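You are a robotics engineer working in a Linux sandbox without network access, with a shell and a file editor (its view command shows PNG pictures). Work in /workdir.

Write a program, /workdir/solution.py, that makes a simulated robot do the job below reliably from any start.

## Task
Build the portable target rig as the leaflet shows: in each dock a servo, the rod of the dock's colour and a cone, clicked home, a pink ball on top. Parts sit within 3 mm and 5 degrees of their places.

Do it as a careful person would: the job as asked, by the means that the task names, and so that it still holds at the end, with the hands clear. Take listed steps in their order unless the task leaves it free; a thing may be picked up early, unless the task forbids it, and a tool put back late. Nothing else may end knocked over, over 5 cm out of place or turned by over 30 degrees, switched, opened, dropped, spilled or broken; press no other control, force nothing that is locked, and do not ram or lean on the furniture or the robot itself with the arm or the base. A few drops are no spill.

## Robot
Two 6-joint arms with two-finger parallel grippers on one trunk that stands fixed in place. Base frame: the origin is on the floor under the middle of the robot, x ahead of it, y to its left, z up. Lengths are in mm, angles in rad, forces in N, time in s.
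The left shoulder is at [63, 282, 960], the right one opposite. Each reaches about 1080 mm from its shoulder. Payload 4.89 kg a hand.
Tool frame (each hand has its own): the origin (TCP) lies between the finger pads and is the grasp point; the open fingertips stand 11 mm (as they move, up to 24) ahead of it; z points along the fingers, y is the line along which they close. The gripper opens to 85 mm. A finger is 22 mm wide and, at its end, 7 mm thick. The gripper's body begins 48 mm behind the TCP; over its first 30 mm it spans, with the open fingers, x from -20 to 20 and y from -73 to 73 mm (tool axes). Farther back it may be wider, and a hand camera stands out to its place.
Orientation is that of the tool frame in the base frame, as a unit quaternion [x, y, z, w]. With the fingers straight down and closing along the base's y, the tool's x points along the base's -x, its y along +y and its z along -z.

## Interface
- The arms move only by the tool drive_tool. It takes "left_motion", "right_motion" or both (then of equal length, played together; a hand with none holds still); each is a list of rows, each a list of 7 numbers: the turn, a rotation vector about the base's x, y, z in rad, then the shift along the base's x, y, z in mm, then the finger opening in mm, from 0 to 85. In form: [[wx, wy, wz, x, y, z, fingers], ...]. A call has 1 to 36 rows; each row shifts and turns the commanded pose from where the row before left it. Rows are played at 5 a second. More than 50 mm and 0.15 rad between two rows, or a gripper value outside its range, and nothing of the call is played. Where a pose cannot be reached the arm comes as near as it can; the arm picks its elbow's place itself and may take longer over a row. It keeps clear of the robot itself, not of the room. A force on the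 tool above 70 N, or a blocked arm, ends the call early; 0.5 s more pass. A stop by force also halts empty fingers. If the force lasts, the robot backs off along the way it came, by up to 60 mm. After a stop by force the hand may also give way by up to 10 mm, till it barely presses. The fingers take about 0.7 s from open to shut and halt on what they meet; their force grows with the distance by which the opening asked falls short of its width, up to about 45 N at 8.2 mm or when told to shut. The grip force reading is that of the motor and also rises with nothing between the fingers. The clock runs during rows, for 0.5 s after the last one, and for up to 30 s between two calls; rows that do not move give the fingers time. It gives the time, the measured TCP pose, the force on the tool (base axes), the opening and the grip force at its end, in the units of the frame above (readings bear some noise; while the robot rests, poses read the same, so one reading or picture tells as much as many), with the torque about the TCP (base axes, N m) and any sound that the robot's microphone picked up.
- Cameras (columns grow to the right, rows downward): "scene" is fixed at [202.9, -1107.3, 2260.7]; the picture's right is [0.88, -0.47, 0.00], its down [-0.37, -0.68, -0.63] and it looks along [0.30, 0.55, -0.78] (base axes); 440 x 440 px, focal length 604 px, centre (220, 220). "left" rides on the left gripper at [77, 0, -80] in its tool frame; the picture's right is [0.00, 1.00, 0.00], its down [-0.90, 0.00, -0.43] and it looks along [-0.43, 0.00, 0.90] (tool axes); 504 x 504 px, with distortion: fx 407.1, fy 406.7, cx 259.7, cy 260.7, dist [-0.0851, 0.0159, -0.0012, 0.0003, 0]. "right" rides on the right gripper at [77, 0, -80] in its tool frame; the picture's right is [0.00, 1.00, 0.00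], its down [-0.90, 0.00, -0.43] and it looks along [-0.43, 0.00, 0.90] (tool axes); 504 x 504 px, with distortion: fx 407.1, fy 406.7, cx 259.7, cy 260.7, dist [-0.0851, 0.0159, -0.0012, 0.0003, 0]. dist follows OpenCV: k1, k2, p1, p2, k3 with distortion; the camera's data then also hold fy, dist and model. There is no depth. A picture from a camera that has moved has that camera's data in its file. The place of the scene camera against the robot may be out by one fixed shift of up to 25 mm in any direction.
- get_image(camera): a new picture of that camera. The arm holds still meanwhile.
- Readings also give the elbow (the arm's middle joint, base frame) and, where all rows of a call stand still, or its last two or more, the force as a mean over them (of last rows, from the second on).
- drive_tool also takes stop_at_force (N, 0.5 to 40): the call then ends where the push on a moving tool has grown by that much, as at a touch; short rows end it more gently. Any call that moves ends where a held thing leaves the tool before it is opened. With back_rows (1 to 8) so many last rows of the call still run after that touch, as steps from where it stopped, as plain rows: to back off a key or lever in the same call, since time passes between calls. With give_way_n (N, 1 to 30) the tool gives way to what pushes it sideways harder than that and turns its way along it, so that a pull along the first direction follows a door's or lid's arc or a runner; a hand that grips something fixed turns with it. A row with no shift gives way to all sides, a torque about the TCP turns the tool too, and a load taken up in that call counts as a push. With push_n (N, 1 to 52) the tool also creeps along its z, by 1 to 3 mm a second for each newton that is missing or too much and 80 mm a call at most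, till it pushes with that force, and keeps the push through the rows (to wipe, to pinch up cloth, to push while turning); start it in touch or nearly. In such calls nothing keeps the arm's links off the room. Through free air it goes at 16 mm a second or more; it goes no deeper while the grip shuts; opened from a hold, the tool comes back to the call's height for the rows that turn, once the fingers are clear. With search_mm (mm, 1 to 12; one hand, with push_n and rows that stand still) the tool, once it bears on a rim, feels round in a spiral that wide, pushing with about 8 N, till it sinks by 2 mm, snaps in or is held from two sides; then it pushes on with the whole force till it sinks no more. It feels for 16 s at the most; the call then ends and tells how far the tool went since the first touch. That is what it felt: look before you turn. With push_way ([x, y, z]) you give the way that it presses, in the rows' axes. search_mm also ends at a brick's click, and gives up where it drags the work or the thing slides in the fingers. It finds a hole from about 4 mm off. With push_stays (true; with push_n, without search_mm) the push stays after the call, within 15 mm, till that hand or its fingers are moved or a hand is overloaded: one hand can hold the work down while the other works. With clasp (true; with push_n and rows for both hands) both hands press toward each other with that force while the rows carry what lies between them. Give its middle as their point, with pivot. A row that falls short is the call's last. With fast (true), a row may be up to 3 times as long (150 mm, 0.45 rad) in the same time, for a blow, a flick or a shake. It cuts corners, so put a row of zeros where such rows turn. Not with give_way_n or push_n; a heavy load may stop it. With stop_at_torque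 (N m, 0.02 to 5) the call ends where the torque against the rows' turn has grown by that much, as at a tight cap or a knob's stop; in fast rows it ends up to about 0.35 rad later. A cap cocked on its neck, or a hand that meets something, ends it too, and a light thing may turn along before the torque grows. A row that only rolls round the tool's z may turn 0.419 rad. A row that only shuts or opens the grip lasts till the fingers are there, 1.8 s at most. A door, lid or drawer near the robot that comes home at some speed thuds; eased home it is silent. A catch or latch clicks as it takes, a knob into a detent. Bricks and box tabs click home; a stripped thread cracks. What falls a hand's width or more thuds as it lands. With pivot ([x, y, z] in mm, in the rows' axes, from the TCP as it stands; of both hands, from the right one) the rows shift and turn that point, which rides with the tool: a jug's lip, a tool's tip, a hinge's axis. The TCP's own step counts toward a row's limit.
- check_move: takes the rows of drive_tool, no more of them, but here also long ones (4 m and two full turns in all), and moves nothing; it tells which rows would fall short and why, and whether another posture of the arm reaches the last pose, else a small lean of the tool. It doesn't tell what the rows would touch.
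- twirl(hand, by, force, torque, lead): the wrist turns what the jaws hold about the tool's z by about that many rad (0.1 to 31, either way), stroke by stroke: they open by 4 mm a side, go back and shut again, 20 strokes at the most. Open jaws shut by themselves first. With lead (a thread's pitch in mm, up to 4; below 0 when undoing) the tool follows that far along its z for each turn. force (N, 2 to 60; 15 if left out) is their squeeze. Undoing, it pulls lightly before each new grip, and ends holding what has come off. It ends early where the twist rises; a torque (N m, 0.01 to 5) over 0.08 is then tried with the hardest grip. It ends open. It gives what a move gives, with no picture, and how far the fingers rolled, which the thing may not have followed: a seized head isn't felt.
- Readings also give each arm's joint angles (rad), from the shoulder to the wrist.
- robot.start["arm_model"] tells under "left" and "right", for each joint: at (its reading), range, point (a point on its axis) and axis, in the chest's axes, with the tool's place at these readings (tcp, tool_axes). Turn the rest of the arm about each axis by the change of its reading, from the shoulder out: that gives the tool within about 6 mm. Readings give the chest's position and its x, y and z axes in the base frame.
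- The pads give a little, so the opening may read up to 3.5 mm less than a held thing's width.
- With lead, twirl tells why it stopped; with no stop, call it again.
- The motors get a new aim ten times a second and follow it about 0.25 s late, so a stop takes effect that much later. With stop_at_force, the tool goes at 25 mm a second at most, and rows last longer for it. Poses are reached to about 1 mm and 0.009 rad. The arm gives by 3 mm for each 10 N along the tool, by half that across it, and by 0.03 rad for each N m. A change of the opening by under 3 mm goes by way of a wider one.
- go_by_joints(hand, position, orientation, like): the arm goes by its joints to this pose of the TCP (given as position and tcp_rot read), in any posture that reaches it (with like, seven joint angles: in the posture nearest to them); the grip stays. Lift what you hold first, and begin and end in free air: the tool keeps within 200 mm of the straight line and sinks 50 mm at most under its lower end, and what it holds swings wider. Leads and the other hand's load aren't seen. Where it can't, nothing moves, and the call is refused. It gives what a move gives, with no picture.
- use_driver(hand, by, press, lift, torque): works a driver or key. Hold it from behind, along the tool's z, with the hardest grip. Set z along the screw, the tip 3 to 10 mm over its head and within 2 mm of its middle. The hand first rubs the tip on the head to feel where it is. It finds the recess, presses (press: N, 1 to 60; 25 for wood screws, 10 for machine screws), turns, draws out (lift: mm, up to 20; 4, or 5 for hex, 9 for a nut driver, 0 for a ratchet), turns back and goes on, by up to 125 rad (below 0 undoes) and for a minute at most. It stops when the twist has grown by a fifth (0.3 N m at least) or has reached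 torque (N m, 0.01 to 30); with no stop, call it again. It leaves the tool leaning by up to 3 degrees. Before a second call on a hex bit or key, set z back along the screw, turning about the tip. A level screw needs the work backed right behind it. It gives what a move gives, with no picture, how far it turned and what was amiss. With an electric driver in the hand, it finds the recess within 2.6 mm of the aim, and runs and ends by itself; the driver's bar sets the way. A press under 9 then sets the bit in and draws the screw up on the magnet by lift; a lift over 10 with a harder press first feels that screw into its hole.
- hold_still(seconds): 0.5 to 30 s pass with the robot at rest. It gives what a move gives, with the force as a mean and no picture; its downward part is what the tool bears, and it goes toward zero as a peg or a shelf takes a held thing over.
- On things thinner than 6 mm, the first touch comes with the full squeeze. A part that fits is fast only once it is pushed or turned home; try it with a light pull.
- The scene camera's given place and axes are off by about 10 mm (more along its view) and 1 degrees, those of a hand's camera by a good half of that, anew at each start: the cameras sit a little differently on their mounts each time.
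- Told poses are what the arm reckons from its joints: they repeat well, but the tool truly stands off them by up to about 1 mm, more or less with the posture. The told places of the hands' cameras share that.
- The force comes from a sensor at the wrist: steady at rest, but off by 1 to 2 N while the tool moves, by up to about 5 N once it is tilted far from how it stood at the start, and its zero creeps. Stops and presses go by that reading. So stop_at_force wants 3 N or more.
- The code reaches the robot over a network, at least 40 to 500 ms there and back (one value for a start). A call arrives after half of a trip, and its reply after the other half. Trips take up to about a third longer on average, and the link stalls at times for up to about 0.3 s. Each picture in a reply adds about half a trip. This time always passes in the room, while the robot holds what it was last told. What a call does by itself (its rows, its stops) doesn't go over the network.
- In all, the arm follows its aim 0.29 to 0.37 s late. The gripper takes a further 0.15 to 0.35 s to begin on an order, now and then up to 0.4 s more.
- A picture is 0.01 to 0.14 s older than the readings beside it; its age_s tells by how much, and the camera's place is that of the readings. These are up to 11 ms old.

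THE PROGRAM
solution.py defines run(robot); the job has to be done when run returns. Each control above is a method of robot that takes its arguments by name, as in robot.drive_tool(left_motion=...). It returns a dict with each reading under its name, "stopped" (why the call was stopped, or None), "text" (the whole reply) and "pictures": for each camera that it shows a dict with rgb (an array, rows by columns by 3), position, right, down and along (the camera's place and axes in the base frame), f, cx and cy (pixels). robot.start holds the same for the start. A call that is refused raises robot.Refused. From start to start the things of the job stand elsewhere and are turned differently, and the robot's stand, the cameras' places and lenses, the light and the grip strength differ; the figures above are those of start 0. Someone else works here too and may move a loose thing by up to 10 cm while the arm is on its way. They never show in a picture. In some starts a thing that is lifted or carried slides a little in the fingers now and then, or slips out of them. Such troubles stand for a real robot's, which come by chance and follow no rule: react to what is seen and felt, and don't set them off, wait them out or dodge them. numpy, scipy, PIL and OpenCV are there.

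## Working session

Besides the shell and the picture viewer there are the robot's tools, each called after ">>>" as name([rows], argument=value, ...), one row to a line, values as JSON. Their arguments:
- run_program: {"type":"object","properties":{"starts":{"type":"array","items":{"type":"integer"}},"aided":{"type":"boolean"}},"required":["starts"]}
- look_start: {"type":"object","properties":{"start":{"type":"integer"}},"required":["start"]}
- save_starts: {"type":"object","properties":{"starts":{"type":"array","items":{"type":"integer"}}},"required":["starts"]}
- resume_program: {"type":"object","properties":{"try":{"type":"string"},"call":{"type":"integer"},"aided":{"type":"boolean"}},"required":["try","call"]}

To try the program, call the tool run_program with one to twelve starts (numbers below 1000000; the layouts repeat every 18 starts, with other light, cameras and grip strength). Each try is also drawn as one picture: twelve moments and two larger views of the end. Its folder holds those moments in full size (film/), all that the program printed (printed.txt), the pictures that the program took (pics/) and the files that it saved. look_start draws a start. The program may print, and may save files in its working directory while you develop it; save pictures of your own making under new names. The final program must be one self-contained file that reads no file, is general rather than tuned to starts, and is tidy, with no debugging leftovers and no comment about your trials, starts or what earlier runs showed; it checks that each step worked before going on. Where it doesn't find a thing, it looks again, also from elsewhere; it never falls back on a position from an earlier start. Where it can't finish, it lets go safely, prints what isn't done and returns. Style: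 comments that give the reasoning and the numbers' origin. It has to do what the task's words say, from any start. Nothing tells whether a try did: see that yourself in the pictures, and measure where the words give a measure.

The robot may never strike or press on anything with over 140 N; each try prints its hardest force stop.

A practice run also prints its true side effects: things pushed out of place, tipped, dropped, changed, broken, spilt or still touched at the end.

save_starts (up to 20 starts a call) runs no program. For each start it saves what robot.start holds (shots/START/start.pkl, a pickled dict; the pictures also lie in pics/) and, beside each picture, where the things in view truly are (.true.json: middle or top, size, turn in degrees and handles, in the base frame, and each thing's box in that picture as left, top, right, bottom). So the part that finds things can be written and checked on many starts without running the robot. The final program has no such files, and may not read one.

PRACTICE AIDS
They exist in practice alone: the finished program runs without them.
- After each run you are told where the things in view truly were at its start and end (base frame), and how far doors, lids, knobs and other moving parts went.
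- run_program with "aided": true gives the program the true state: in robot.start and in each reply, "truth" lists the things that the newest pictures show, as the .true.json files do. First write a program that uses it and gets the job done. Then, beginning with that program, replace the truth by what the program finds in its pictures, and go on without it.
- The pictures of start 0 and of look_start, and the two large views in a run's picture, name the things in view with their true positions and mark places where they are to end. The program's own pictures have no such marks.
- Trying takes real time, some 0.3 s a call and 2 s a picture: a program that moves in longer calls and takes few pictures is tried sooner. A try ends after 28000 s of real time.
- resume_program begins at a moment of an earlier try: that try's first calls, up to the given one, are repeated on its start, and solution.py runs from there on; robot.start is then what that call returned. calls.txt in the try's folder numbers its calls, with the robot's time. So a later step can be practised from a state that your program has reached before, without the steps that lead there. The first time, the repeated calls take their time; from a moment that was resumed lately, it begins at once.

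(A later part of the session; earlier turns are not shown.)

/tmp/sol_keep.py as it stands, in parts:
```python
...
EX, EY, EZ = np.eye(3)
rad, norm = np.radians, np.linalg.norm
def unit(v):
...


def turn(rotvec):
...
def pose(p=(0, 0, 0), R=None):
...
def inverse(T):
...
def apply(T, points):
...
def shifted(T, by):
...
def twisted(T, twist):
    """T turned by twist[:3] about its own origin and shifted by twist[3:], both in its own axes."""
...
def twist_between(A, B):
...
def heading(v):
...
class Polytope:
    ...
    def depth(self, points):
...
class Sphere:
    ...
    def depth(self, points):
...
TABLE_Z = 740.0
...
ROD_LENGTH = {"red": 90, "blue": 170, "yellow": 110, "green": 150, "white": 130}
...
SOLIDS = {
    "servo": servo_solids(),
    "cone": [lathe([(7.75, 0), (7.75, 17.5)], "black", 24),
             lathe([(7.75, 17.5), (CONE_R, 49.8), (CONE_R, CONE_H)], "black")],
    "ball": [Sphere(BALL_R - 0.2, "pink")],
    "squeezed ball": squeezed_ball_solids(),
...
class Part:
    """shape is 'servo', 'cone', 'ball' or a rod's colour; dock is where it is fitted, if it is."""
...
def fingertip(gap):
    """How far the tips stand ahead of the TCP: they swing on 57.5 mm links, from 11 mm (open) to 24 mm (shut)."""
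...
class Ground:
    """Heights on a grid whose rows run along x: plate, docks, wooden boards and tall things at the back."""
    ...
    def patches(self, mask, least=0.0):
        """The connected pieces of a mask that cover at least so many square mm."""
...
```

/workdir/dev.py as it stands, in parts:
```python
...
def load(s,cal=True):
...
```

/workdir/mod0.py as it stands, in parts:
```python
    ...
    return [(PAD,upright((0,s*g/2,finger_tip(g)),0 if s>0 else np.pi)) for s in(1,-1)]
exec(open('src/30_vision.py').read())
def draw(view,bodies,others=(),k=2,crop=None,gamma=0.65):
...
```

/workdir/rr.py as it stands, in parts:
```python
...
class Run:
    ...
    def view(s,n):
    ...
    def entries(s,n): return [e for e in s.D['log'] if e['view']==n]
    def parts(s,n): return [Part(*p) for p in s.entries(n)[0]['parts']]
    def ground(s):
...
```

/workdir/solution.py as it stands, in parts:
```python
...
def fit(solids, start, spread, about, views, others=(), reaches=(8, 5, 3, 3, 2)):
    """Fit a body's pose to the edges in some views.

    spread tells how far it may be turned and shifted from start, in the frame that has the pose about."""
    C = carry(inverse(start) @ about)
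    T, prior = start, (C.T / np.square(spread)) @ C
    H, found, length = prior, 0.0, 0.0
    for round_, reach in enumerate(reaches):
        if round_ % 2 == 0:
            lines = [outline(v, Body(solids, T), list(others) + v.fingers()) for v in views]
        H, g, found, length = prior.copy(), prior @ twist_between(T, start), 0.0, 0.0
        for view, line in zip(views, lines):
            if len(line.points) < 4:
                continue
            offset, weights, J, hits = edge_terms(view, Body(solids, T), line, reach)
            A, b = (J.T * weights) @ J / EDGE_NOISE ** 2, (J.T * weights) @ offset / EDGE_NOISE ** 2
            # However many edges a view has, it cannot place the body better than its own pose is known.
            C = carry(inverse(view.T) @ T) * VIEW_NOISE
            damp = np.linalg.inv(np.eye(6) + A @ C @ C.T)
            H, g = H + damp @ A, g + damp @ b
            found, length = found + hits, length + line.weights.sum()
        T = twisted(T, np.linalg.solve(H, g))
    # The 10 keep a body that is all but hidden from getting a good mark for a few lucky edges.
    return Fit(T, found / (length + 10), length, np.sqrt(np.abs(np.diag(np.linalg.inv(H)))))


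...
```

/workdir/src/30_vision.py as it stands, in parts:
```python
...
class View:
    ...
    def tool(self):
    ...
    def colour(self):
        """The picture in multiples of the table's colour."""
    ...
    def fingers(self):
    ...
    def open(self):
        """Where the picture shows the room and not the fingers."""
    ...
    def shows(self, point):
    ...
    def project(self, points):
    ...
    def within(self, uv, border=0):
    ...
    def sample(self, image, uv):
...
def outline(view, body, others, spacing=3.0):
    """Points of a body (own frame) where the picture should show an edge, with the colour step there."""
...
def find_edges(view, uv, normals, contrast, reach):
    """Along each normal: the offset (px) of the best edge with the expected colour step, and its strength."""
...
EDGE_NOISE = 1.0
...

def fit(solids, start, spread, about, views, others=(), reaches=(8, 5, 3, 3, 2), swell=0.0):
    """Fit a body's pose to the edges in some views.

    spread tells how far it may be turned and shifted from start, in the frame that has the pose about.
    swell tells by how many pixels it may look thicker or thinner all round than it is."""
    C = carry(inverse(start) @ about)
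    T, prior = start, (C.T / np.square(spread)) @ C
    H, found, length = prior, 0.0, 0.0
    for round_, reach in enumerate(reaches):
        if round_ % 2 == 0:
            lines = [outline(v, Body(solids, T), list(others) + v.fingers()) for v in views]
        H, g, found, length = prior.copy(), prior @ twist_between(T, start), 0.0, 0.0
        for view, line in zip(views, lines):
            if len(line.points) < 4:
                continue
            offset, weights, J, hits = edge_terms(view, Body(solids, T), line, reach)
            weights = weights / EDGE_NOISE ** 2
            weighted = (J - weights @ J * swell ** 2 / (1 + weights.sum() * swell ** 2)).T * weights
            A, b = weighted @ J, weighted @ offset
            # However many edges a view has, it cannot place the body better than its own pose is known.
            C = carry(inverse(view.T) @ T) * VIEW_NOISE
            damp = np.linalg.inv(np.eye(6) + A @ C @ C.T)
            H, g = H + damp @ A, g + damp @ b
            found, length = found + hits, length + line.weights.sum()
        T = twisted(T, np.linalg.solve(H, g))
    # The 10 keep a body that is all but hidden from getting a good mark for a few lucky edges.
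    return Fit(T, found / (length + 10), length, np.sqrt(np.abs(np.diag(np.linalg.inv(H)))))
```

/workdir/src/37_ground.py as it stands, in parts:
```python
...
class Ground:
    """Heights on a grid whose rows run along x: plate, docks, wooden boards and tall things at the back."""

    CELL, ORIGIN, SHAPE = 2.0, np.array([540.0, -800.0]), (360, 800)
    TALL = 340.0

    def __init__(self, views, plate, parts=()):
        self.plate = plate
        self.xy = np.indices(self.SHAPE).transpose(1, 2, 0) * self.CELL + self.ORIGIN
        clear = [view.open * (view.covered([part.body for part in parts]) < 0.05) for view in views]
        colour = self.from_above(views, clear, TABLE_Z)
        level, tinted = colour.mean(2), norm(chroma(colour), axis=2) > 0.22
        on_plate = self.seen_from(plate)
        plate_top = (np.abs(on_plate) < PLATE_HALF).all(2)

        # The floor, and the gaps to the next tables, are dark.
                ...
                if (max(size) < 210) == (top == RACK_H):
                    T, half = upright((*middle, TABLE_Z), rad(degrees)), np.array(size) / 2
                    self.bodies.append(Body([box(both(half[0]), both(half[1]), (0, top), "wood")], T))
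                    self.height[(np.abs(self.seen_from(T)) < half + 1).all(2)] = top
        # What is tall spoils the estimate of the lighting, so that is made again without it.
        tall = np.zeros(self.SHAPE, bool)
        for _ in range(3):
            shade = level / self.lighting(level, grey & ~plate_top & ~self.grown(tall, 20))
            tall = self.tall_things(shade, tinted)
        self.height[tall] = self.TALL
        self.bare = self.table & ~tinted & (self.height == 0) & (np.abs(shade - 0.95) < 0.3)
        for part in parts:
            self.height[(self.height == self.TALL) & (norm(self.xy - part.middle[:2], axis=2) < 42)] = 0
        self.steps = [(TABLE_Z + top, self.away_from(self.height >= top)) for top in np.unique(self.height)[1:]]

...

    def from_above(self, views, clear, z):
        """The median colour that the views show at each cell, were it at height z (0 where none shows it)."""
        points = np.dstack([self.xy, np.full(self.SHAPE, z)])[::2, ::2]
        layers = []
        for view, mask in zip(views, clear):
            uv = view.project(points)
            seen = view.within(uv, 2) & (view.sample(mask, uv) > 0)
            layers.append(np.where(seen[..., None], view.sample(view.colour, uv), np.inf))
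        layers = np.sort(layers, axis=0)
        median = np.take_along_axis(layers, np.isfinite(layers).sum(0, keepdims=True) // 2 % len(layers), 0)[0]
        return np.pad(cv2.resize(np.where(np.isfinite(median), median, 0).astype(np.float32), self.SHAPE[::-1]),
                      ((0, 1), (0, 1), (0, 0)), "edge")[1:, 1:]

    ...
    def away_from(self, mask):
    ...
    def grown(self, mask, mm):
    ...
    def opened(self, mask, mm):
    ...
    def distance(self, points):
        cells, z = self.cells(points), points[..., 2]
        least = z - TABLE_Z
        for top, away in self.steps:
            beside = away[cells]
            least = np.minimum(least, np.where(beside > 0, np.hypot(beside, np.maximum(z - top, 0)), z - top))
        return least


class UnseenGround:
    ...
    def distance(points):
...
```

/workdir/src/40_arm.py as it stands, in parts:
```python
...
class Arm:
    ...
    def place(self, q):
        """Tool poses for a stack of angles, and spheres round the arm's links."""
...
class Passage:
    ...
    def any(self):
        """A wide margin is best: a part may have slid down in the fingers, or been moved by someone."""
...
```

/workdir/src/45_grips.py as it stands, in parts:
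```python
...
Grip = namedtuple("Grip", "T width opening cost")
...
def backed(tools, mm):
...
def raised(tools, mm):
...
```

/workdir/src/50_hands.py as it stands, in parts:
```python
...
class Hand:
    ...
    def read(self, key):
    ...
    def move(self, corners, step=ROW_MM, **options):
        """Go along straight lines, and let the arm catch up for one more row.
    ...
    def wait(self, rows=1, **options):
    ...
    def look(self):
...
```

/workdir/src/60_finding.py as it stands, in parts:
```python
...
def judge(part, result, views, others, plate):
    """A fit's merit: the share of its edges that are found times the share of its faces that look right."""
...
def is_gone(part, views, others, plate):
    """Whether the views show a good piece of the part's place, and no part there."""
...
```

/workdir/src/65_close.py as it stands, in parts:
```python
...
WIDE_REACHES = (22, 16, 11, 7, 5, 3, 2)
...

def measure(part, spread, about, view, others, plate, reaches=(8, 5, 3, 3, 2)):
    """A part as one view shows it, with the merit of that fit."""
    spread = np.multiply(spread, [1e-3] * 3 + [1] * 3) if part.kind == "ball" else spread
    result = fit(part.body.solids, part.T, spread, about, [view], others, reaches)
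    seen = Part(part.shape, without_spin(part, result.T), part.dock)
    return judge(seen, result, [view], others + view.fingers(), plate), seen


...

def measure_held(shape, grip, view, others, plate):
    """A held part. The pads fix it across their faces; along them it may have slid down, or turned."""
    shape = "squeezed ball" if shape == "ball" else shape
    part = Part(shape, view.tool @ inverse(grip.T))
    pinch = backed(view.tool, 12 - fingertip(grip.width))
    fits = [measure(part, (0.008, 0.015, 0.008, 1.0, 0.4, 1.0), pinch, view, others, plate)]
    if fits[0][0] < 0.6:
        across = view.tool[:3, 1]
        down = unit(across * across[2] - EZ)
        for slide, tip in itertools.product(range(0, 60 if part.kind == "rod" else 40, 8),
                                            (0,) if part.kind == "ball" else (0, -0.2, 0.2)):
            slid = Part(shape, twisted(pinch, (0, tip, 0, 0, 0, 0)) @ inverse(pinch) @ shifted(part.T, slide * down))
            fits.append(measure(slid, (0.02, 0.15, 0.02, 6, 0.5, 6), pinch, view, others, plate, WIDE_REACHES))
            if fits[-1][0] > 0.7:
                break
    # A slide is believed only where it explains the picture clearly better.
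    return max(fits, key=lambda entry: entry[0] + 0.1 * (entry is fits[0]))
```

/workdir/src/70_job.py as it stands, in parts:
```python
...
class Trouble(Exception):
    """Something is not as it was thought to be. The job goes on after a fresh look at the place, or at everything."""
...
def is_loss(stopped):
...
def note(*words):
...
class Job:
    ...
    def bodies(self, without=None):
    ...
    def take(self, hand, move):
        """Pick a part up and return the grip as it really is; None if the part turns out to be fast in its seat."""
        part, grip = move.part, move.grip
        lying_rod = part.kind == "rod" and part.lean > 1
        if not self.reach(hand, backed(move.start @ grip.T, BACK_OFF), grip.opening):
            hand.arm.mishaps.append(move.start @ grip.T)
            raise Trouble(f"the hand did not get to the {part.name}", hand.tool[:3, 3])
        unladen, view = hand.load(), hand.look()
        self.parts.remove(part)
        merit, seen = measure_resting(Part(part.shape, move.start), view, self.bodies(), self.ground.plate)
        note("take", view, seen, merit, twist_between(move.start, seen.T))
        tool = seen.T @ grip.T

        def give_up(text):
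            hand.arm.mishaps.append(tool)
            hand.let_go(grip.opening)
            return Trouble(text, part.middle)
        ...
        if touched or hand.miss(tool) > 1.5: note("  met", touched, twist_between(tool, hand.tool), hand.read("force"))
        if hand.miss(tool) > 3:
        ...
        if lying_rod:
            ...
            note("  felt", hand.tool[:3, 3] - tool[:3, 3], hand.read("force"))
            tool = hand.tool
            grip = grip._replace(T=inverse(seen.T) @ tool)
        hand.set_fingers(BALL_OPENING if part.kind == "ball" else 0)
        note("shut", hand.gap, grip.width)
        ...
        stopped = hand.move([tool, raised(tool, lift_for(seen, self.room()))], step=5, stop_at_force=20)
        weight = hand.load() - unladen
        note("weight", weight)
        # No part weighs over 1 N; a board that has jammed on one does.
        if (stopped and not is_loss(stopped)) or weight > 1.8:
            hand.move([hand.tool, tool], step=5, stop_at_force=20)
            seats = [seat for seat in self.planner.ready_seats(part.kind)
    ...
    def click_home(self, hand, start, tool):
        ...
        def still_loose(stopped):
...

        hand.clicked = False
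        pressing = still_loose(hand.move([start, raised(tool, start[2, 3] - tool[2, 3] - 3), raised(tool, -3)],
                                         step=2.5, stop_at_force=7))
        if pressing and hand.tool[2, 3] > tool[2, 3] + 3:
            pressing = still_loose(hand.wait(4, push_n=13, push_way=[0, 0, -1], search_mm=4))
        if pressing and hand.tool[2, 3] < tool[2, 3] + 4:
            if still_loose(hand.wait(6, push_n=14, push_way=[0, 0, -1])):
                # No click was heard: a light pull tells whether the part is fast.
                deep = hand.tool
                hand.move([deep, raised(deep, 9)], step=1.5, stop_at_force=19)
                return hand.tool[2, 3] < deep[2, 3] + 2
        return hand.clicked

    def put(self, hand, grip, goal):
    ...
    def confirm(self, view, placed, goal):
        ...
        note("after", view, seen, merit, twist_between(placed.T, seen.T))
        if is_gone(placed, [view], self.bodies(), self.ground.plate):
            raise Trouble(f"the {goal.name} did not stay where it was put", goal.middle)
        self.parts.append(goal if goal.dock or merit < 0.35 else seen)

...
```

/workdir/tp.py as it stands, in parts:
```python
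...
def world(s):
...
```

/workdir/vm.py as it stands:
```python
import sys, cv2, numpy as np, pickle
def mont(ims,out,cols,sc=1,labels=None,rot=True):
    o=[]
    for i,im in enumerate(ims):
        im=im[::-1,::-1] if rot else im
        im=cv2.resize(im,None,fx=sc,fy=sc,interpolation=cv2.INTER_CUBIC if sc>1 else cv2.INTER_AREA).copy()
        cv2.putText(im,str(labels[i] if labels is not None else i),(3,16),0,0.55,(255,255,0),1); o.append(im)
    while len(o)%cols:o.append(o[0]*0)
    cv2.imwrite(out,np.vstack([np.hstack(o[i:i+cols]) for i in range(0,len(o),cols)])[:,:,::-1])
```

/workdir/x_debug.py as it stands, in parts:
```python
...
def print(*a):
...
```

View /tmp/a.png

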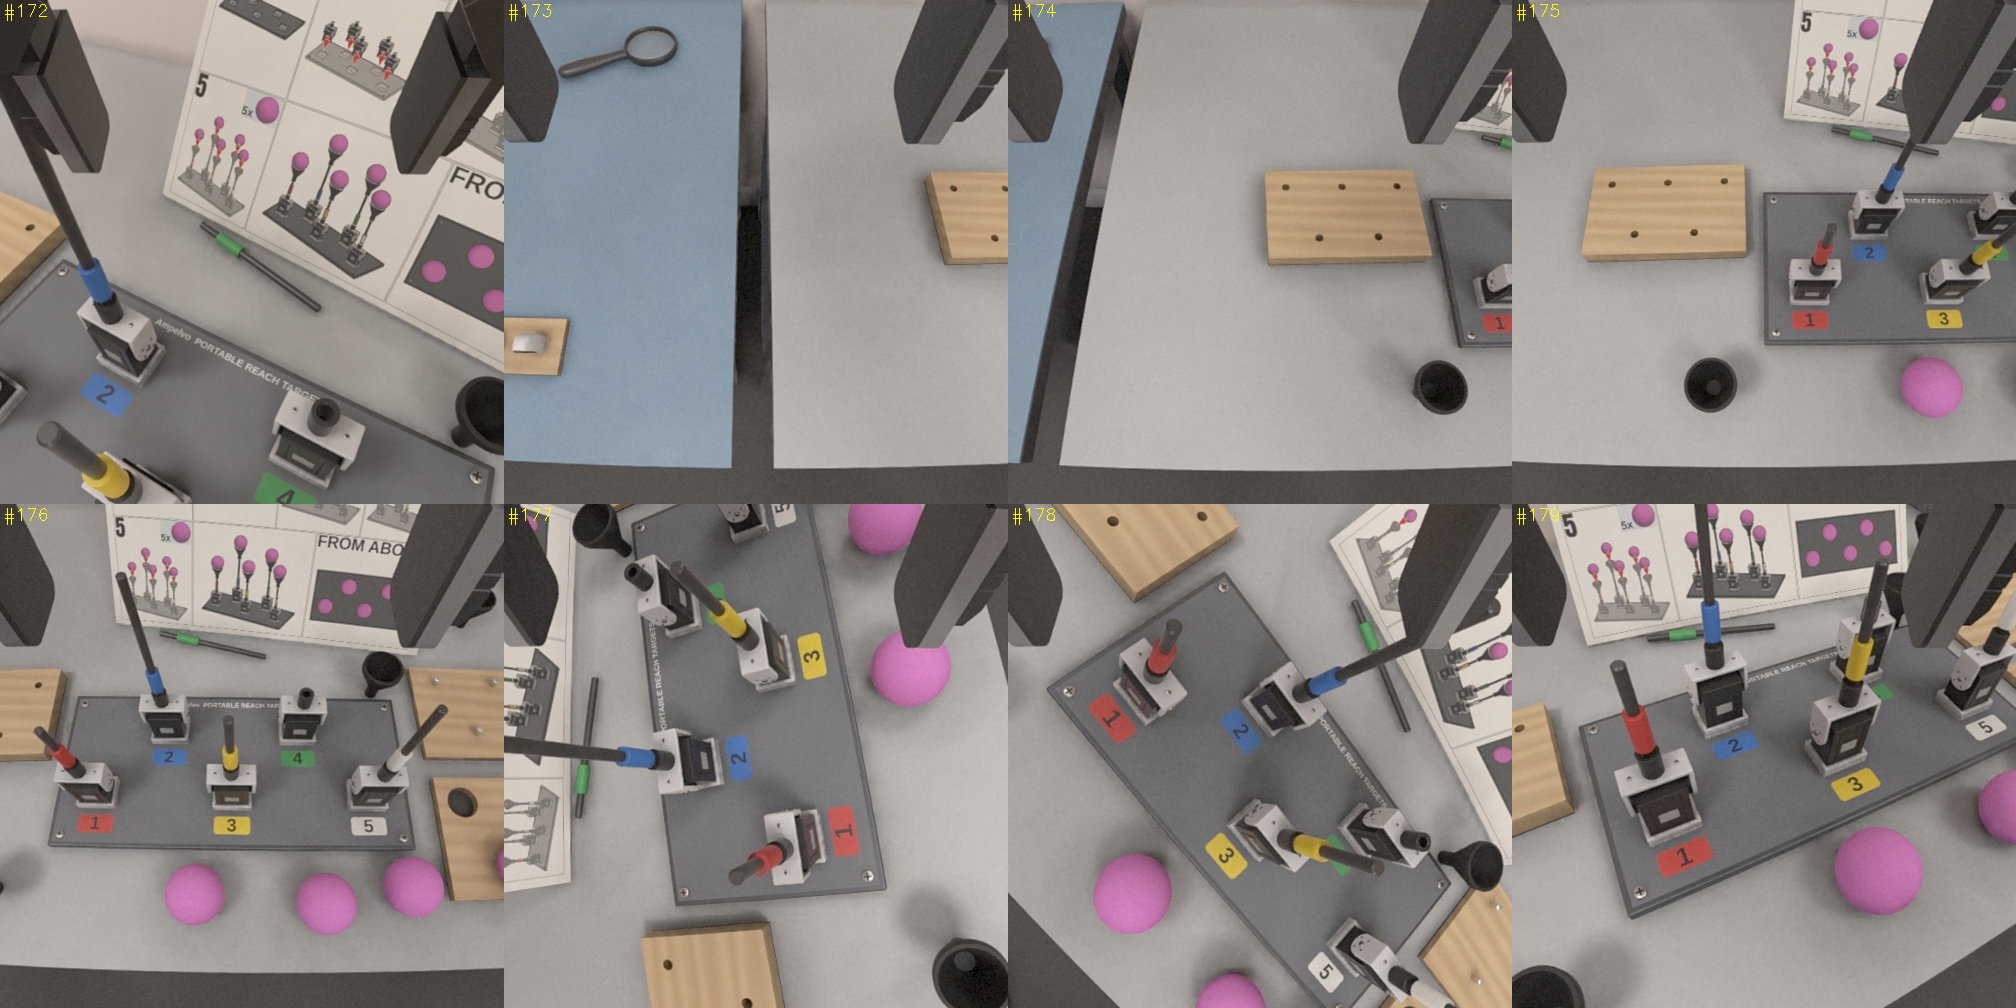

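```bash
cd /workdir && cat > t.py <<'E'
from rr import *
import re
cases=[('017_start32',167),('017_start33',78),('017_start33',118),('017_start34',124),('014_start14',202),('014_start14',203),('014_start16',225),('017_start33',124),('017_start33',139),('017_start35',139)]
for name,n in cases:
    r=Run(name); g=r.ground(); v=r.view(n); e=r.entries(n)[0]; sh,T8=e['seen'][0]
    ch=np.array(re.search(r'\[(.*?)\]',e['text']).group(1).split(),float); ch[:3]/=57.3
    T=T8@inverse(pose(ch[3:],turn(ch[:3])))
    others=g.bodies+[p.body for p in r.parts(n)]; pinch=backed(v.tool,12-fingertip(8))
    lat=apply(inverse(v.tool),T[:3,3])[1]
    T1=shifted(T,-lat*v.tool[:3,1])
    def f(T0,sp,re_,sw):
        res=fit(SOLIDS[sh],T0,sp,pinch,[v],others,re_,sw); p=Part(sh,res.T)
        d=twist_between(T,res.T)
        return '%.2f(%.1f,%.1f)'%(judge(p,res,[v],others+v.fingers(),r.plate),d[3],d[5])
    tight=(0.008,0.015,0.008,1.0,0.4,1.0); wide=(0.02,0.15,0.02,6,0.5,6)
    print(name,n,sh,'lat %.1f'%lat,'tight',f(T,tight,(8,5,3,3,2),0),'centred',f(T1,tight,(8,5,3,3,2),0),'wide',*[f(T1,wide,WIDE_REACHES,sw) for sw in (0,.5,2)],'mid',*[f(T1,wide,(8,5,3,3,2),sw) for sw in (0,.5,2)])
E
time python3 t.py
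```

```text
017_start32 167 blue lat 1.3 tight 0.20(0.7,0.2) centred 0.68(0.1,0.3) wide 0.78(1.0,0.1) 0.70(0.5,0.8) 0.69(0.4,0.9) mid 0.78(1.0,0.1) 0.72(0.5,0.8) 0.70(0.4,0.9)
017_start33 78 white lat -0.7 tight 0.08(-0.2,-0.2) centred 0.27(-1.2,-0.1) wide 0.38(-2.2,-0.0) 0.32(-1.7,-0.1) 0.27(-0.1,-0.1) mid 0.37(-2.1,-0.0) 0.40(-2.1,-0.0) 0.37(-2.1,-0.0)
017_start33 118 yellow lat 1.3 tight 0.47(0.8,0.0) centred 0.70(0.8,0.0) wide 0.69(1.2,-0.1) 0.68(1.1,0.1) 0.69(1.1,0.1) mid 0.71(1.1,0.0) 0.70(1.0,0.1) 0.71(1.0,0.1)
017_start34 124 yellow lat 0.9 tight 0.15(-0.7,-0.2) centred 0.70(-0.3,-0.2) wide 0.70(-1.7,0.3) 0.70(-1.7,0.4) 0.70(-1.7,0.4) mid 0.71(-1.6,0.3) 0.71(-1.7,0.4) 0.71(-1.6,0.4)
014_start14 202 green lat -0.0 tight 0.75(0.5,0.2) centred 0.75(0.5,0.2) wide 0.75(0.4,0.5) 0.73(-0.7,1.8) 0.73(-1.0,2.1) mid 0.75(0.4,0.4) 0.73(-0.7,1.8) 0.73(-1.0,2.1)
014_start14 203 green lat -0.0 tight 0.60(-0.0,0.2) centred 0.59(0.0,0.2) wide 0.65(1.0,-0.7) 0.59(-0.3,0.9) 0.59(-0.5,1.3) mid 0.65(0.9,-0.7) 0.59(-0.3,0.9) 0.59(-0.6,1.3)
014_start16 225 green lat 0.2 tight 0.52(0.2,-0.2) centred 0.29(0.3,-0.2) wide 0.47(2.4,-0.9) 0.52(2.4,-1.1) 0.53(2.4,-1.0) mid 0.49(1.4,-0.5) 0.47(1.4,-0.4) 0.47(1.3,-0.3)
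017_start33 124 blue lat -1.4 tight 0.42(-0.3,0.3) centred 0.74(-0.4,0.4) wide 0.79(-7.3,1.1) 0.77(-8.0,0.5) 0.77(-5.0,0.0) mid 0.79(-7.3,1.1) 0.77(-8.0,0.5) 0.77(-4.9,0.0)
017_start33 139 red lat -0.1 tight 0.32(-0.0,0.1) centred 0.24(-0.1,0.1) wide 0.50(1.2,1.6) 0.51(1.2,1.7) 0.52(1.2,1.7) mid 0.50(1.1,1.6) 0.51(1.2,1.6) 0.51(1.2,1.6)
017_start35 139 white lat 0.3 tight 0.37(-0.7,-0.0) centred 0.40(-0.8,0.1) wide 0.46(-1.8,-0.6) 0.41(-1.5,0.6) 0.20(1.2,7.8) mid 0.46(-1.8,-0.8) 0.42(-1.5,0.5) 0.35(-1.0,2.0)
real	0m2.326s
user	0m2.305s
sys	0m0.065s
```

```bash
cd /workdir && python3 - <<'E'
p='src/30_vision.py'; s=open(p).read()
s=s.replace("reaches=(8, 5, 3, 3, 2), swell=0.0):","reaches=(8, 5, 3, 3, 2)):")
s=s.replace("""has the pose about.
    swell tells by how many pixels it may look thicker or thinner all round than it is.\"\"\"""","""has the pose about.\"\"\"""")
s=s.replace("""            weights = weights / EDGE_NOISE ** 2
            weighted = (J - weights @ J * swell ** 2 / (1 + weights.sum() * swell ** 2)).T * weights
            A, b = weighted @ J, weighted @ offset
""","""            A, b = (J.T * weights) @ J / EDGE_NOISE ** 2, (J.T * weights) @ offset / EDGE_NOISE ** 2
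""")
open(p,'w').write(s)
p='src/65_close.py'; s=open(p).read()
i=s.index('def measure_held')
s=s[:i]+'''def ends_found(part, view, others):
    """The share of the edges across a part's axis that show in place. A rod's long sides fit almost any slide."""
    line = outline(view, part.body, others + view.fingers())
    across = np.abs(line.normals @ unit(view.project(part.middle) - view.project(part.T[:3, 3]))) > 0.8
    if not across.any():
        return 0.0
    offset, strength = find_edges(view, view.project(apply(part.T, line.points[across])), line.normals[across],
                                  line.contrast[across], 5)
    return np.mean((np.abs(offset) < 2) & (strength > 0.1))


def measure_held(shape, grip, view, others, plate):
    """A held part. The pads fix it across their faces; along them it may have slid down, or turned."""
    shape = "squeezed ball" if shape == "ball" else shape
    part = Part(shape, view.tool @ inverse(grip.T))
    pinch = backed(view.tool, 12 - fingertip(grip.width))
    fits = [measure(part, (0.008, 0.015, 0.008, 1.0, 0.4, 1.0), pinch, view, others, plate)]

    def score(entry):
        merit, seen = entry
        return 0.6 * merit + 0.4 * ends_found(seen, view, others) if seen.kind == "rod" else merit

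    if score(fits[0]) < 0.6:
        across = view.tool[:3, 1]
        down = unit(across * across[2] - EZ)
        for slide, tip in itertools.product(range(0, 60 if part.kind == "rod" else 40, 8),
                                            (0,) if part.kind == "ball" else (0, -0.2, 0.2)):
            slid = Part(shape, twisted(pinch, (0, tip, 0, 0, 0, 0)) @ inverse(pinch) @ shifted(part.T, slide * down))
            fits.append(measure(slid, (0.02, 0.15, 0.02, 6, 0.5, 6), pinch, view, others, plate, WIDE_REACHES))
            if score(fits[-1]) > 0.7:
                break
    # A slide is believed only where it explains the picture clearly better.
    return max(fits, key=lambda entry: score(entry) + 0.1 * (entry is fits[0]))
'''
open(p,'w').write(s)
E
cat > t.py <<'E'
from rr import *
import re
names=[os.path.basename(d) for d in sorted(glob.glob('runs/01[2347]_start*'))]
N=0; E_=[]
for name in names:
    r=Run(name); g=None; log=r.D['log']
    for i,e in enumerate(log):
        if e['tag']=='held' and e['seen'][0][0] in ROD_LENGTH and float(e['text'].split()[-1])>3:
            g=g or r.ground(); n=e['view']; v=r.view(n); sh,T8=e['seen'][0]
            ch=np.array(re.search(r'\[(.*?)\]',e['text']).group(1).split(),float); ch[:3]/=57.3
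            T=T8@inverse(pose(ch[3:],turn(ch[:3])))
            if log[i-1]['tag']=='take':
                lat=apply(inverse(v.tool),T[:3,3])[1]; T=shifted(T,-lat*v.tool[:3,1])
            others=g.bodies+[p.body for p in r.parts(n)]
            m,s=measure_held(sh,Grip(inverse(T)@v.tool,float(e['text'].split()[-1]),0,0),v,others,r.plate)
            N+=1; ef=ends_found(s,v,others); E_.append(ef)
            if norm(s.T[:3,3]-T8[:3,3])>2.5 or norm(ch[3:])>6:
                print(name,n,sh,log[i-1]['tag'],'old',e['text'].split()[2],ch[[1,3,5]]*[57.3,1,1],'%.2f'%ends_found(Part(sh,T8),v,others),'new %.2f'%m,twist_between(T,s.T)[[1,3,5]]*[57.3,1,1],'%.2f'%ef)
print(N,np.percentile(E_,[5,25,50,75]))
E
time python3 t.py
```

```text
013_start11 68 green held old 0.70 [  0.4   0.2 -41.7] 1.00 new 0.66 [  0.15  -0.43 -40.64] 0.96
013_start11 69 green held old 0.00 [0.  0.  0.3] 0.03 new 0.00 [ -0.23   1.58 -38.05] 0.41
013_start11 97 green take old 0.57 [-8.6 41.6  0.2] 0.65 new 0.57 [-8.52 41.58  0.17] 0.64
013_start11 110 green take old 0.62 [-10.2  31.3   3.7] 0.74 new 0.51 [-12.79  31.37   4.52] 1.00
013_start11 111 green held old 0.37 [-10.4  26.4   3.6] 0.21 new 0.32 [-8.52 23.77  0.14] 0.61
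013_start11 112 green held old 0.65 [-10.2  21.2   2.5] 0.89 new 0.61 [-10.25  21.23   2.51] 0.89
013_start12 134 red take old 0.56 [-2.8  8.5  2.6] 0.47 new 0.46 [0.04 0.36 0.45] 0.75
013_start12 135 red held old 0.55 [ 3.6 -7.4 -1.7] 0.89 new 0.55 [ 3.6  -7.6  -1.79] 0.91
013_start12 140 blue held old 0.51 [  7.5 -19.9   2.8] 1.00 new 0.52 [ 0.35 -0.99  1.52] 1.00
013_start12 144 blue take old 0.83 [ 1.4 -8.8 -1.7] 0.87 new 0.83 [ 1.33 -8.8  -1.68] 0.87
014_start14 203 green held old 0.66 [-0.3  4.4 -4.1] 0.55 new 0.60 [ 0.2  -0.02  0.17] 0.94
014_start16 74 yellow take old 0.51 [ 3.6  8.1 -2. ] 0.27 new 0.36 [-1.99  3.29  0.17] 0.82
014_start16 221 green take old 0.35 [ 19.8 -46.7   8.3] 0.39 new 0.66 [-1.22  0.58  0.12] 0.85
014_start16 226 green held old 0.70 [ 0.4 -1.3  0.8] 0.42 new 0.82 [-0.2  -3.9   1.16] 0.95
014_start16 227 green seat old 0.61 [ 0.4 -1.1  1. ] 0.44 new 0.81 [ 0.17 -4.22  1.65] 0.95
014_start16 228 green seat old 0.67 [ 0.5 -1.1  1.1] 0.42 new 0.80 [ 0.85 -4.28  1.79] 0.95
014_start16 229 green seat old 0.66 [ 0.2 -0.7  1.4] 0.69 new 0.81 [ 0.87 -4.03  2.15] 0.95
014_start16 230 green seat old 0.65 [ 0.2 -0.6  1.4] 0.60 new 0.72 [ 2.31 -4.28  1.63] 0.74
014_start17 133 green take old 0.52 [-0.2  0.3  0.5] 0.59 new 0.60 [-0.51  2.12  2.46] 0.90
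014_start17 134 green held old 0.49 [-0.2  0.3  0.5] 0.59 new 0.57 [-0.51  2.16  2.48] 0.93
014_start17 157 green take old 0.52 [ 0.1 -0.2  0.6] 0.56 new 0.56 [-0.14  1.6   2.64] 0.90
014_start17 158 green held old 0.51 [ 0.1 -0.2  0.7] 0.59 new 0.59 [-0.12  1.53  2.67] 0.93
014_start17 233 green take old 0.46 [-0.1  0.1  0.7] 0.59 new 0.60 [-0.43  2.05  3.04] 0.93
014_start17 259 green take old 0.27 [-0.   0.   0.5] 0.76 new 0.59 [-0.45  2.63  2.85] 0.82
014_start17 411 green take old 0.32 [ 25.4 -68.7  14.2] 0.31 new 0.75 [-0.27  0.37 -0.  ] 0.71
014_start17 412 green held old 0.28 [-0.2  0.3 -0.2] 0.21 new 0.33 [  9.99 -12.62   5.9 ] 0.48
014_start17 420 green take old 0.64 [-2.8  6.8 -2.6] 0.74 new 0.67 [-2.86  6.54 -2.37] 0.77
017_start32 155 blue take old 0.73 [-4.2  9.8 -1.5] 1.00 new 0.72 [-0.45  1.59 -0.14] 1.00
017_start32 163 blue take old 0.66 [  5.  -18.9  -6.7] 0.00 new 0.73 [ 0.07 -0.24  0.6 ] 0.61
017_start32 167 blue take old 0.72 [ 3.8  5.4 -2.3] 0.10 new 0.68 [0.1  0.13 0.26] 0.77
017_start32 168 blue held old 0.65 [-0.3  0.   0.1] 0.10 new 0.71 [-3.16 -2.77  1.36] 0.79
017_start32 169 blue seat old 0.63 [-0.5  0.5  1.2] 0.12 new 0.75 [-2.89 -3.09  3.09] 0.87
017_start33 78 white take old 0.53 [ 4.5  4.5 -5.5] 0.30 new 0.27 [ 0.58 -1.19 -0.08] 0.67
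017_start33 81 white seat old 0.73 [-0.2  0.2  0.2] 0.43 new 0.73 [ 0.25 -4.64  3.75] 0.79
017_start33 112 yellow take old 0.46 [ 16.6 -40.1   8.2] 0.59 new 0.46 [ 20.23 -49.77  11.38] 0.67
017_start33 113 yellow held old 0.52 [-7.4 23.1  0.8] 0.55 new 0.32 [0.12 0.21 0.21] 0.59
017_start33 114 yellow held old 0.63 [-3.6  9.6 -0.2] 0.86 new 0.62 [-5.3  12.17  0.04] 0.87
017_start33 118 yellow take old 0.70 [-0.   3.9 -2.5] 0.52 new 0.70 [-0.46  0.82  0.01] 0.79
017_start33 120 yellow seat old 0.63 [0.  0.2 1. ] 0.48 new 0.65 [ 0.62 -2.63  3.56] 0.82
017_start33 121 yellow seat old 0.75 [ 1.8 -4.4  4.7] 0.80 new 0.70 [ 1.24 -5.14  5.47] 0.78
017_start33 124 blue take old 0.52 [-0.6 -3.5 -2.9] 0.00 new 0.74 [ 0.08 -0.41  0.4 ] 1.00
017_start33 125 blue held old 0.63 [-5.2 15.2 -9.7] 0.00 new 0.49 [-0.06  0.11 -0.03] 0.00
017_start34 88 yellow take old 0.57 [-1.4 -0.9 -0.1] 0.74 new 0.57 [-11.34  15.04   2.13] 1.00
017_start34 89 yellow held old 0.58 [ 0.1 -0.3  0.2] 0.58 new 0.66 [-10.41  13.69   1.85] 1.00
017_start34 124 yellow take old 0.59 [ 1.9  3.8 -3.5] 0.34 new 0.70 [-0.1  -0.25 -0.22] 0.86
017_start34 125 yellow held old 0.65 [-0.2 -0.2  0.1] 0.52 new 0.68 [-1.99 -3.29  2.35] 0.95
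017_start34 126 yellow seat old 0.69 [-0.3  0.5  1. ] 0.66 new 0.68 [-1.48 -3.34  4.06] 0.85
017_start34 127 yellow seat old 0.63 [ 0.  -0.2  0.8] 0.59 new 0.73 [ 0.02 -4.22  3.8 ] 0.91
017_start34 128 yellow seat old 0.60 [-0.1  0.4  0.9] 0.64 new 0.64 [-0.59 -5.87  6.29] 0.85
017_start34 129 yellow seat old 0.58 [-0.3  0.9  1.1] 0.55 new 0.67 [-0.71 -6.34  7.55] 0.89
017_start34 162 yellow take old 0.43 [-7.  31.   1.7] 0.38 new 0.60 [-0.18  0.34  0.34] 0.98
017_start34 177 yellow take old 0.42 [ 0.5 -0.1  0.2] 0.71 new 0.39 [-1.44  4.65  7.37] 1.00
017_start34 207 blue take old 0.40 [ 2.  -6.4 -2.8] 0.69 new 0.38 [ 1.93 -6.87 -3.47] 0.69
293 [0.61 0.82 0.93 0.97]
real	0m55.412s
user	0m54.337s
sys	0m0.991s
```

```bash
cd /workdir && python3 - <<'E'
p='src/70_job.py'; s=open(p).read()
def rep(a,b):
    global s
    assert s.count(a)==1,(s.count(a),a); s=s.replace(a,b)
rep("""            tool = hand.tool
            grip = grip._replace(T=inverse(seen.T) @ tool)
""","""            tool = raised(tool, hand.tool[2, 3] - tool[2, 3])
            grip = grip._replace(T=inverse(seen.T) @ tool)
""")
rep("""        unladen, view = hand.load(), hand.look()
""","""        unladen, view = hand.load() if part.kind == "rod" else None, hand.look()
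""")
rep("""        weight = hand.load() - unladen
        note("weight", weight)
        # No part weighs over 1 N; a board that has jammed on one does.
        if (stopped and not is_loss(stopped)) or weight > 1.8:
""","""        # A rod weighs under 0.5 N, and the reading is good to 1 N. One that has jammed in the rack lifts the rack.
        if (stopped and not is_loss(stopped)) or (part.kind == "rod" and hand.load() - unladen > 1.7):
""")
rep("""        hand.clicked = False
        pressing = still_loose(hand.move([start, raised(tool, start[2, 3] - tool[2, 3] - 3), raised(tool, -3)],
                                         step=2.5, stop_at_force=7))
        if pressing and hand.tool[2, 3] > tool[2, 3] + 3:
            pressing = still_loose(hand.wait(4, push_n=13, push_way=[0, 0, -1], search_mm=4))
        if pressing and hand.tool[2, 3] < tool[2, 3] + 4:
            if still_loose(hand.wait(6, push_n=14, push_way=[0, 0, -1])):
                # No click was heard: a light pull tells whether the part is fast.
                deep = hand.tool
                hand.move([deep, raised(deep, 9)], step=1.5, stop_at_force=19)
                return hand.tool[2, 3] < deep[2, 3] + 2
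        return hand.clicked
""","""        def at_depth():
            return -6 < hand.tool[2, 3] - tool[2, 3] < 4

        hand.clicked = False
        pressing = still_loose(hand.move([start, raised(tool, start[2, 3] - tool[2, 3] - 3), raised(tool, -3)],
                                         step=2.5, stop_at_force=7))
        if pressing and hand.tool[2, 3] > tool[2, 3] + 3:
            pressing = still_loose(hand.wait(4, push_n=13, push_way=[0, 0, -1], search_mm=4))
        if pressing and at_depth() and still_loose(hand.wait(6, push_n=14, push_way=[0, 0, -1])) and at_depth():
            # No click was heard: a light pull tells whether the part is fast.
            deep = hand.tool
            hand.move([deep, raised(deep, 9)], step=1.5, stop_at_force=19)
            return hand.tool[2, 3] < deep[2, 3] + 2
        return hand.clicked
""")
rep("""        if is_gone(placed, [view], self.bodies(), self.ground.plate):
            raise Trouble(f"the {goal.name} did not stay""","""        if merit < 0.15 or is_gone(placed, [view], self.bodies(), self.ground.plate):
            raise Trouble(f"the {goal.name} did not stay""")
open(p,'w').write(s)
E
cat > t.py <<'E'
from dev import *
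from scipy.optimize import minimize
for s in (0,3,5,8,11,14,17):
    V,plate=load(s); g=Ground(V,plate)
    tall=g.patches(g.height==g.TALL,3000)
    out=[]
    for m in tall:
        cols=np.flatnonzero(m.any(0)); front=g.xy[m.argmax(0)[cols],cols]
        # longest straight piece of the front
        hull=cv2.approxPolyDP(cv2.convexHull(g.xy[m].astype(np.float32)),6,True)[:,0]
        E=[(norm(b-a),a,b) for a,b in zip(hull,np.roll(hull,-1,0)) if abs(b[1]-a[1])>abs(b[0]-a[0]) and max(a[0],b[0])<1200]
        if not E: continue
        L,a,b=max(E,key=lambda e:e[0])
        if L<200: out.append('short %d'%L); continue
        if a[1]>b[1]: a,b=b,a
        mid=(a+b)/2; yaw0=heading(b-a)-np.pi/2
        u,w=np.meshgrid(np.arange(-130,130,3.),np.arange(10,170,3.))
        G=[cv2.GaussianBlur(v.colour.mean(2),(0,0),1.5) for v in V]
        def cost(p):
            R=turn((yaw0+p[1]/100)*EZ); sl=rad(p[2])
            P=np.r_[mid,TABLE_Z]+np.stack([p[0]+w*np.cos(sl),u,w*np.sin(sl)],-1)@R.T
            I=[];M=[]
            for v,im in zip(V,G):
                uv=v.project(P); ok=v.within(uv,3)&(v.sample(v.open,uv)>0)
                if ok.mean()>.2: I.append(v.sample(im,uv)); M.append(ok)
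            I=np.array(I);M=np.array(M); mean=(I*M).sum(0)/np.maximum(M.sum(0),1); use=M&(M.sum(0)>1)
            return np.abs(I-mean)[use].mean()
        best=min(((cost((d,0,sl)),d,sl) for d in (-6,0,6,12,18) for sl in range(44,86,3)))
        r=minimize(cost,(best[1],0,best[2]),method='Nelder-Mead',options=dict(initial_simplex=np.array([best[1],0,best[2]])+np.vstack([np.zeros(3),3*np.eye(3)]),xatol=.1,fatol=1e-4))
        out.append('L %d mid %s yaw %.0f -> offset %.1f dyaw %.1f slope %.1f cost %.3f'%(L,mid,np.degrees(yaw0),r.x[0],r.x[1]*.573,r.x[2],r.fun))
    print(s,out)
E
time python3 t.py
```

```text
0 ['short 52', 'L 412 mid [1085.   10.] yaw -1 -> offset -4.7 dyaw -0.0 slope 60.9 cost 0.056']
3 ['short 54', 'L 392 mid [1081.  182.] yaw -1 -> offset -8.2 dyaw 0.5 slope 59.9 cost 0.051']
5 ['short 49', 'L 409 mid [1091.   89.] yaw -8 -> offset -5.9 dyaw -0.2 slope 60.5 cost 0.044']
8 ['short 46', 'L 322 mid [1082.  165.] yaw -2 -> offset 0.1 dyaw 0.9 slope 63.7 cost 0.061']
11 ['L 414 mid [1040.    3.] yaw 2 -> offset 0.5 dyaw -0.5 slope 63.1 cost 0.092', 'short 54']
14 ['L 392 mid [1022.    1.] yaw -7 -> offset -4.3 dyaw 0.1 slope 60.2 cost 0.069', 'short 52']
17 ['short 48', 'L 414 mid [1112.   65.] yaw -2 -> offset 1.9 dyaw -0.1 slope 66.0 cost 0.070']
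real	0m14.844s
user	0m14.945s
sys	0m0.306s
```

```bash
cd /workdir && cat mc.py; cat tp.py | head -50
```

```text
from tp import *
W={}
def scene(kind,seed):
    rng=np.random.default_rng(seed); s=[0,2,4][seed%3]
    if s not in W: W[s]=world(s)
    G,F=W[s]; k=KINDS.index(kind)
    order=['white','green','yellow','blue','red'] if k<2 else ['red','blue','yellow','green','white']
    n=rng.integers(5)
    P=[seated(kk,d,G.plate) for kk in KINDS[:k] for d in DOCK_AT]+[seated(kind,d,G.plate) for d in order[:n]]
    shape=order[n] if kind=='rod' else kind
    room=Room(G,P)
    while True:
        at=apply(G.plate,(rng.uniform(-130,130),rng.uniform(-220,220),0))
        Rs={'ball':[np.eye(3)],'cone':[turn(rad(-71.5)*EY)]*4+[turn(np.pi*EX)],'servo':[turn(rad(90)*EX)]*2+[turn(rad(80)*EY),np.eye(3)],'rod':[turn(rad(-90)*EY)]}[kind]
        R=turn(rng.uniform(0,7)*EZ)@Rs[rng.integers(len(Rs))]
        p=Part(shape,pose(at-R@middle_of(shape),R))
        c=p.corners if kind!='ball' else (p.middle-29*EZ)[None]
        h=G.read(G.height,c)
        if kind=='rod': c=apply(p.T,BEADS[shape][:,:3])-6.5*EZ; h=G.read(G.height,c)
        if h.max()>12 : continue
        p=Part(shape,shifted(p.T,(TABLE_Z+h-c[:,2]).max()*EZ))
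        b=BEADS[shape]; r=b[:,3]*(1 if kind=='ball' else .75)
        if room.clearance(apply(p.T,b[:,:3])[None],r)[0]>-1.5: return G,P,p,n
def one(a):
    kind,seed=a; G,P,p,n=scene(kind,seed); t=time.time()
    rel=apply(inverse(G.plate),p.middle); p0=p
    for tries in range(4):
        pl=Planner(arms,G,P+[p]); res='none' if not pl.takes(p) else 'noput'; m=None
        for m in itertools.islice(pl.moves(kind,False),8):
            res='noway'
            if pl.has_way(m,arms[m.hand].parked): res='nonudge' if isinstance(m,Nudge) else 'fit' if m.goal.dock else 'aside'; break
        if res!='nonudge': break
        d=m.end[:3,3]-m.start[:3,3]; T=shifted(p.T,d-5*unit(d)); q=Part(p.shape,T)
        c=q.corners if kind!='ball' else (q.middle-29*EZ)[None]
        p=Part(p.shape,shifted(T,(TABLE_Z+np.minimum(G.read(G.height,c),10)-c[:,2]).max()*EZ))
    return res+'+%d'%tries*(tries>0),seed,int(n),int(rel[0]),int(rel[1]),int(np.degrees(p0.lean)),int(np.degrees(heading(p0.T[:3,2]))),time.time()-t
if __name__=='__main__':
    from collections import Counter
    N=int(sys.argv[1])
    with Pool(2) as pool:
        for kind in sys.argv[2:] or KINDS:
            R=pool.map(one,[(kind,i) for i in range(N)],1)
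            print(kind,dict(Counter(r[0] for r in R)),'t %.1f max %.0f'%(np.mean([r[-1] for r in R]),max(r[-1] for r in R)),[r[:-1] for r in R if r[0][:2]=='no'],flush=True)
from dev import *
from multiprocessing import Pool
start=pickle.load(open('shots/0/start.pkl','rb'))
arms={h:Arm(h,start) for h in HANDS}
def world(s):
    F=[Part(*e) for e in pickle.load(open(f'cache/parts{s}.pkl','rb'))]
    V,P=load(s); return Ground(V,P,F),F
def tilt(m): return int(round(np.degrees(np.arctan2(-m.grip.T[2,0],-m.grip.T[2,2]))))
def one(s):
    G,F=world(s); out=[]; t0=time.time(); tidied=False
    q={h:arms[h].parked for h in HANDS}
    for step in range(40):
        pl=Planner(arms,G,F)
        kinds=[k for k in KINDS if pl.open_seats(k) and any(p.kind==k for p in pl.loose)]
        if not kinds: break
        for m in pl.moves(kinds[0],not tidied):
            if not pl.has_way(m,q[m.hand]): out.append('NOWAY %s %s'%(m.part.shape,m.hand)); continue
            break
        else:
            out.append('STUCK '+str([(p.shape,p.middle) for p in pl.loose if p.kind==kinds[0]])); break
        c,T=rate(arms[m.hand],pl.room([m.part]),m.part.shape,m.grip,m.goal.T)
        q={h:arms[h].parked for h in HANDS}; q[m.hand]=backed(T@m.grip.T,BACK_OFF); tidied|=bool(m.goal.dock)
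        F=[p for p in F if p is not m.part]+[m.goal]
        if not m.goal.dock or m.cost>11: out.append('%s(%d,%d)>%s %.0f %s t%d w%d'%(m.part.shape,*m.part.middle[:2],m.goal.dock or '(%d,%d%s)'%(*m.goal.middle[:2],'L'*int(m.goal.lean>.3)),m.cost,m.hand[0],tilt(m),m.grip.width))
    return f'{s} {step} {time.time()-t0:.0f}s: '+'; '.join(out)
if __name__=='__main__':
    with Pool(2) as pool:
        for r in pool.imap(one,[int(a) for a in sys.argv[1:]] or range(18)): print(r,flush=True)
```

```bash
cd /workdir && cp -r src /tmp/src_before_ramp && python3 - <<'E'
p='src/37_ground.py'; s=open(p).read()
def rep(a,b):
    global s
    assert s.count(a)==1,(s.count(a),a); s=s.replace(a,b)
rep("""    TALL = 340.0
""","""    TALL = 340.0
    # The leaflet leans back at about 60 degrees to the table; it is taken to be steeper.
    LEAFLET_SLOPE = rad(66)
""")
rep("""            tall = self.tall_things(shade, tinted)
""","""            # The leaflet is paler than the table; other things are darker, though not as black as the parts.
            pale = self.tall_things(self.opened((shade > 1.15) & ~tinted, 3))
            dark = self.tall_things(self.opened((shade > 0.35) & (shade < 0.76), 20))
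            tall = ~self.opened(~(pale | dark), 25)
""")
i=s.index("        self.steps = ["); j=s.index("    def from_above")
s=s[:i]+'''        leaflet = (self.height == self.TALL) & self.grown(pale, 30) & ~dark
        level_tops = self.height * ~leaflet
        self.steps = [(TABLE_Z + top, self.away_from(level_tops >= top)) for top in np.unique(level_tops)[1:]]
        self.beside_leaflet = self.away_from(leaflet)
        # Its face meets the table up to 10 mm before the edge that shows.
        depths = [self.xy @ (np.cos(yaw), np.sin(yaw)) for yaw in rad(np.arange(-20, 21, 2))]
        self.behind_leaflet = np.min([depth - depth[pale].min(initial=1e4) for depth in depths], 0) + 10

    def tall_things(self, odd):
        """Seen from the front, what is tall covers the table right up to the map's far border."""
        tall = np.zeros(self.SHAPE, bool)
        for patch in self.patches(odd & self.table & (self.height == 0), 5000):
            if patch[-40].any():
                tall |= self.grown(np.maximum.accumulate(self.hull(patch)), 4)
        return tall

'''+s[j:]
rep("""        least = z - TABLE_Z
        for top""","""        over_leaflet = ((z - TABLE_Z) * np.cos(self.LEAFLET_SLOPE)
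                        - self.behind_leaflet[cells] * np.sin(self.LEAFLET_SLOPE))
        least = np.minimum(z - TABLE_Z, np.maximum(self.beside_leaflet[cells], over_leaflet))
        for top""")
open(p,'w').write(s)
E
cat > t.py <<'E'
from tp import *
ims=[]
for s in range(18):
    G,F=world(s)
    zs=np.arange(0,345,10.); H=np.zeros(G.SHAPE)
    for z in zs: H[G.distance(np.dstack([G.xy,np.full(G.SHAPE,TABLE_Z+z+.5)]))<=0]=z+5
    V,_=load(s); col=G.from_above(V,[v.open for v in V],TABLE_Z)
    im=np.clip(col*170,0,255).astype(np.uint8)
    for lv,c in ((1,(255,0,0)),(100,(0,200,0)),(200,(0,0,255)),(300,(255,0,255))):
        cs,_=cv2.findContours((H>lv).astype(np.uint8),cv2.RETR_LIST,cv2.CHAIN_APPROX_NONE); cv2.drawContours(im,cs,-1,c,2)
    ims.append(cv2.resize(im[:130:-1,::-1],None,fx=.7,fy=.7,interpolation=cv2.INTER_AREA))
mont(ims,'/tmp/a.png',3,1,[str(i) for i in range(18)])
E
time python3 t.py
```

```text
real	1m0.205s
user	0m59.327s
sys	0m1.777s
```

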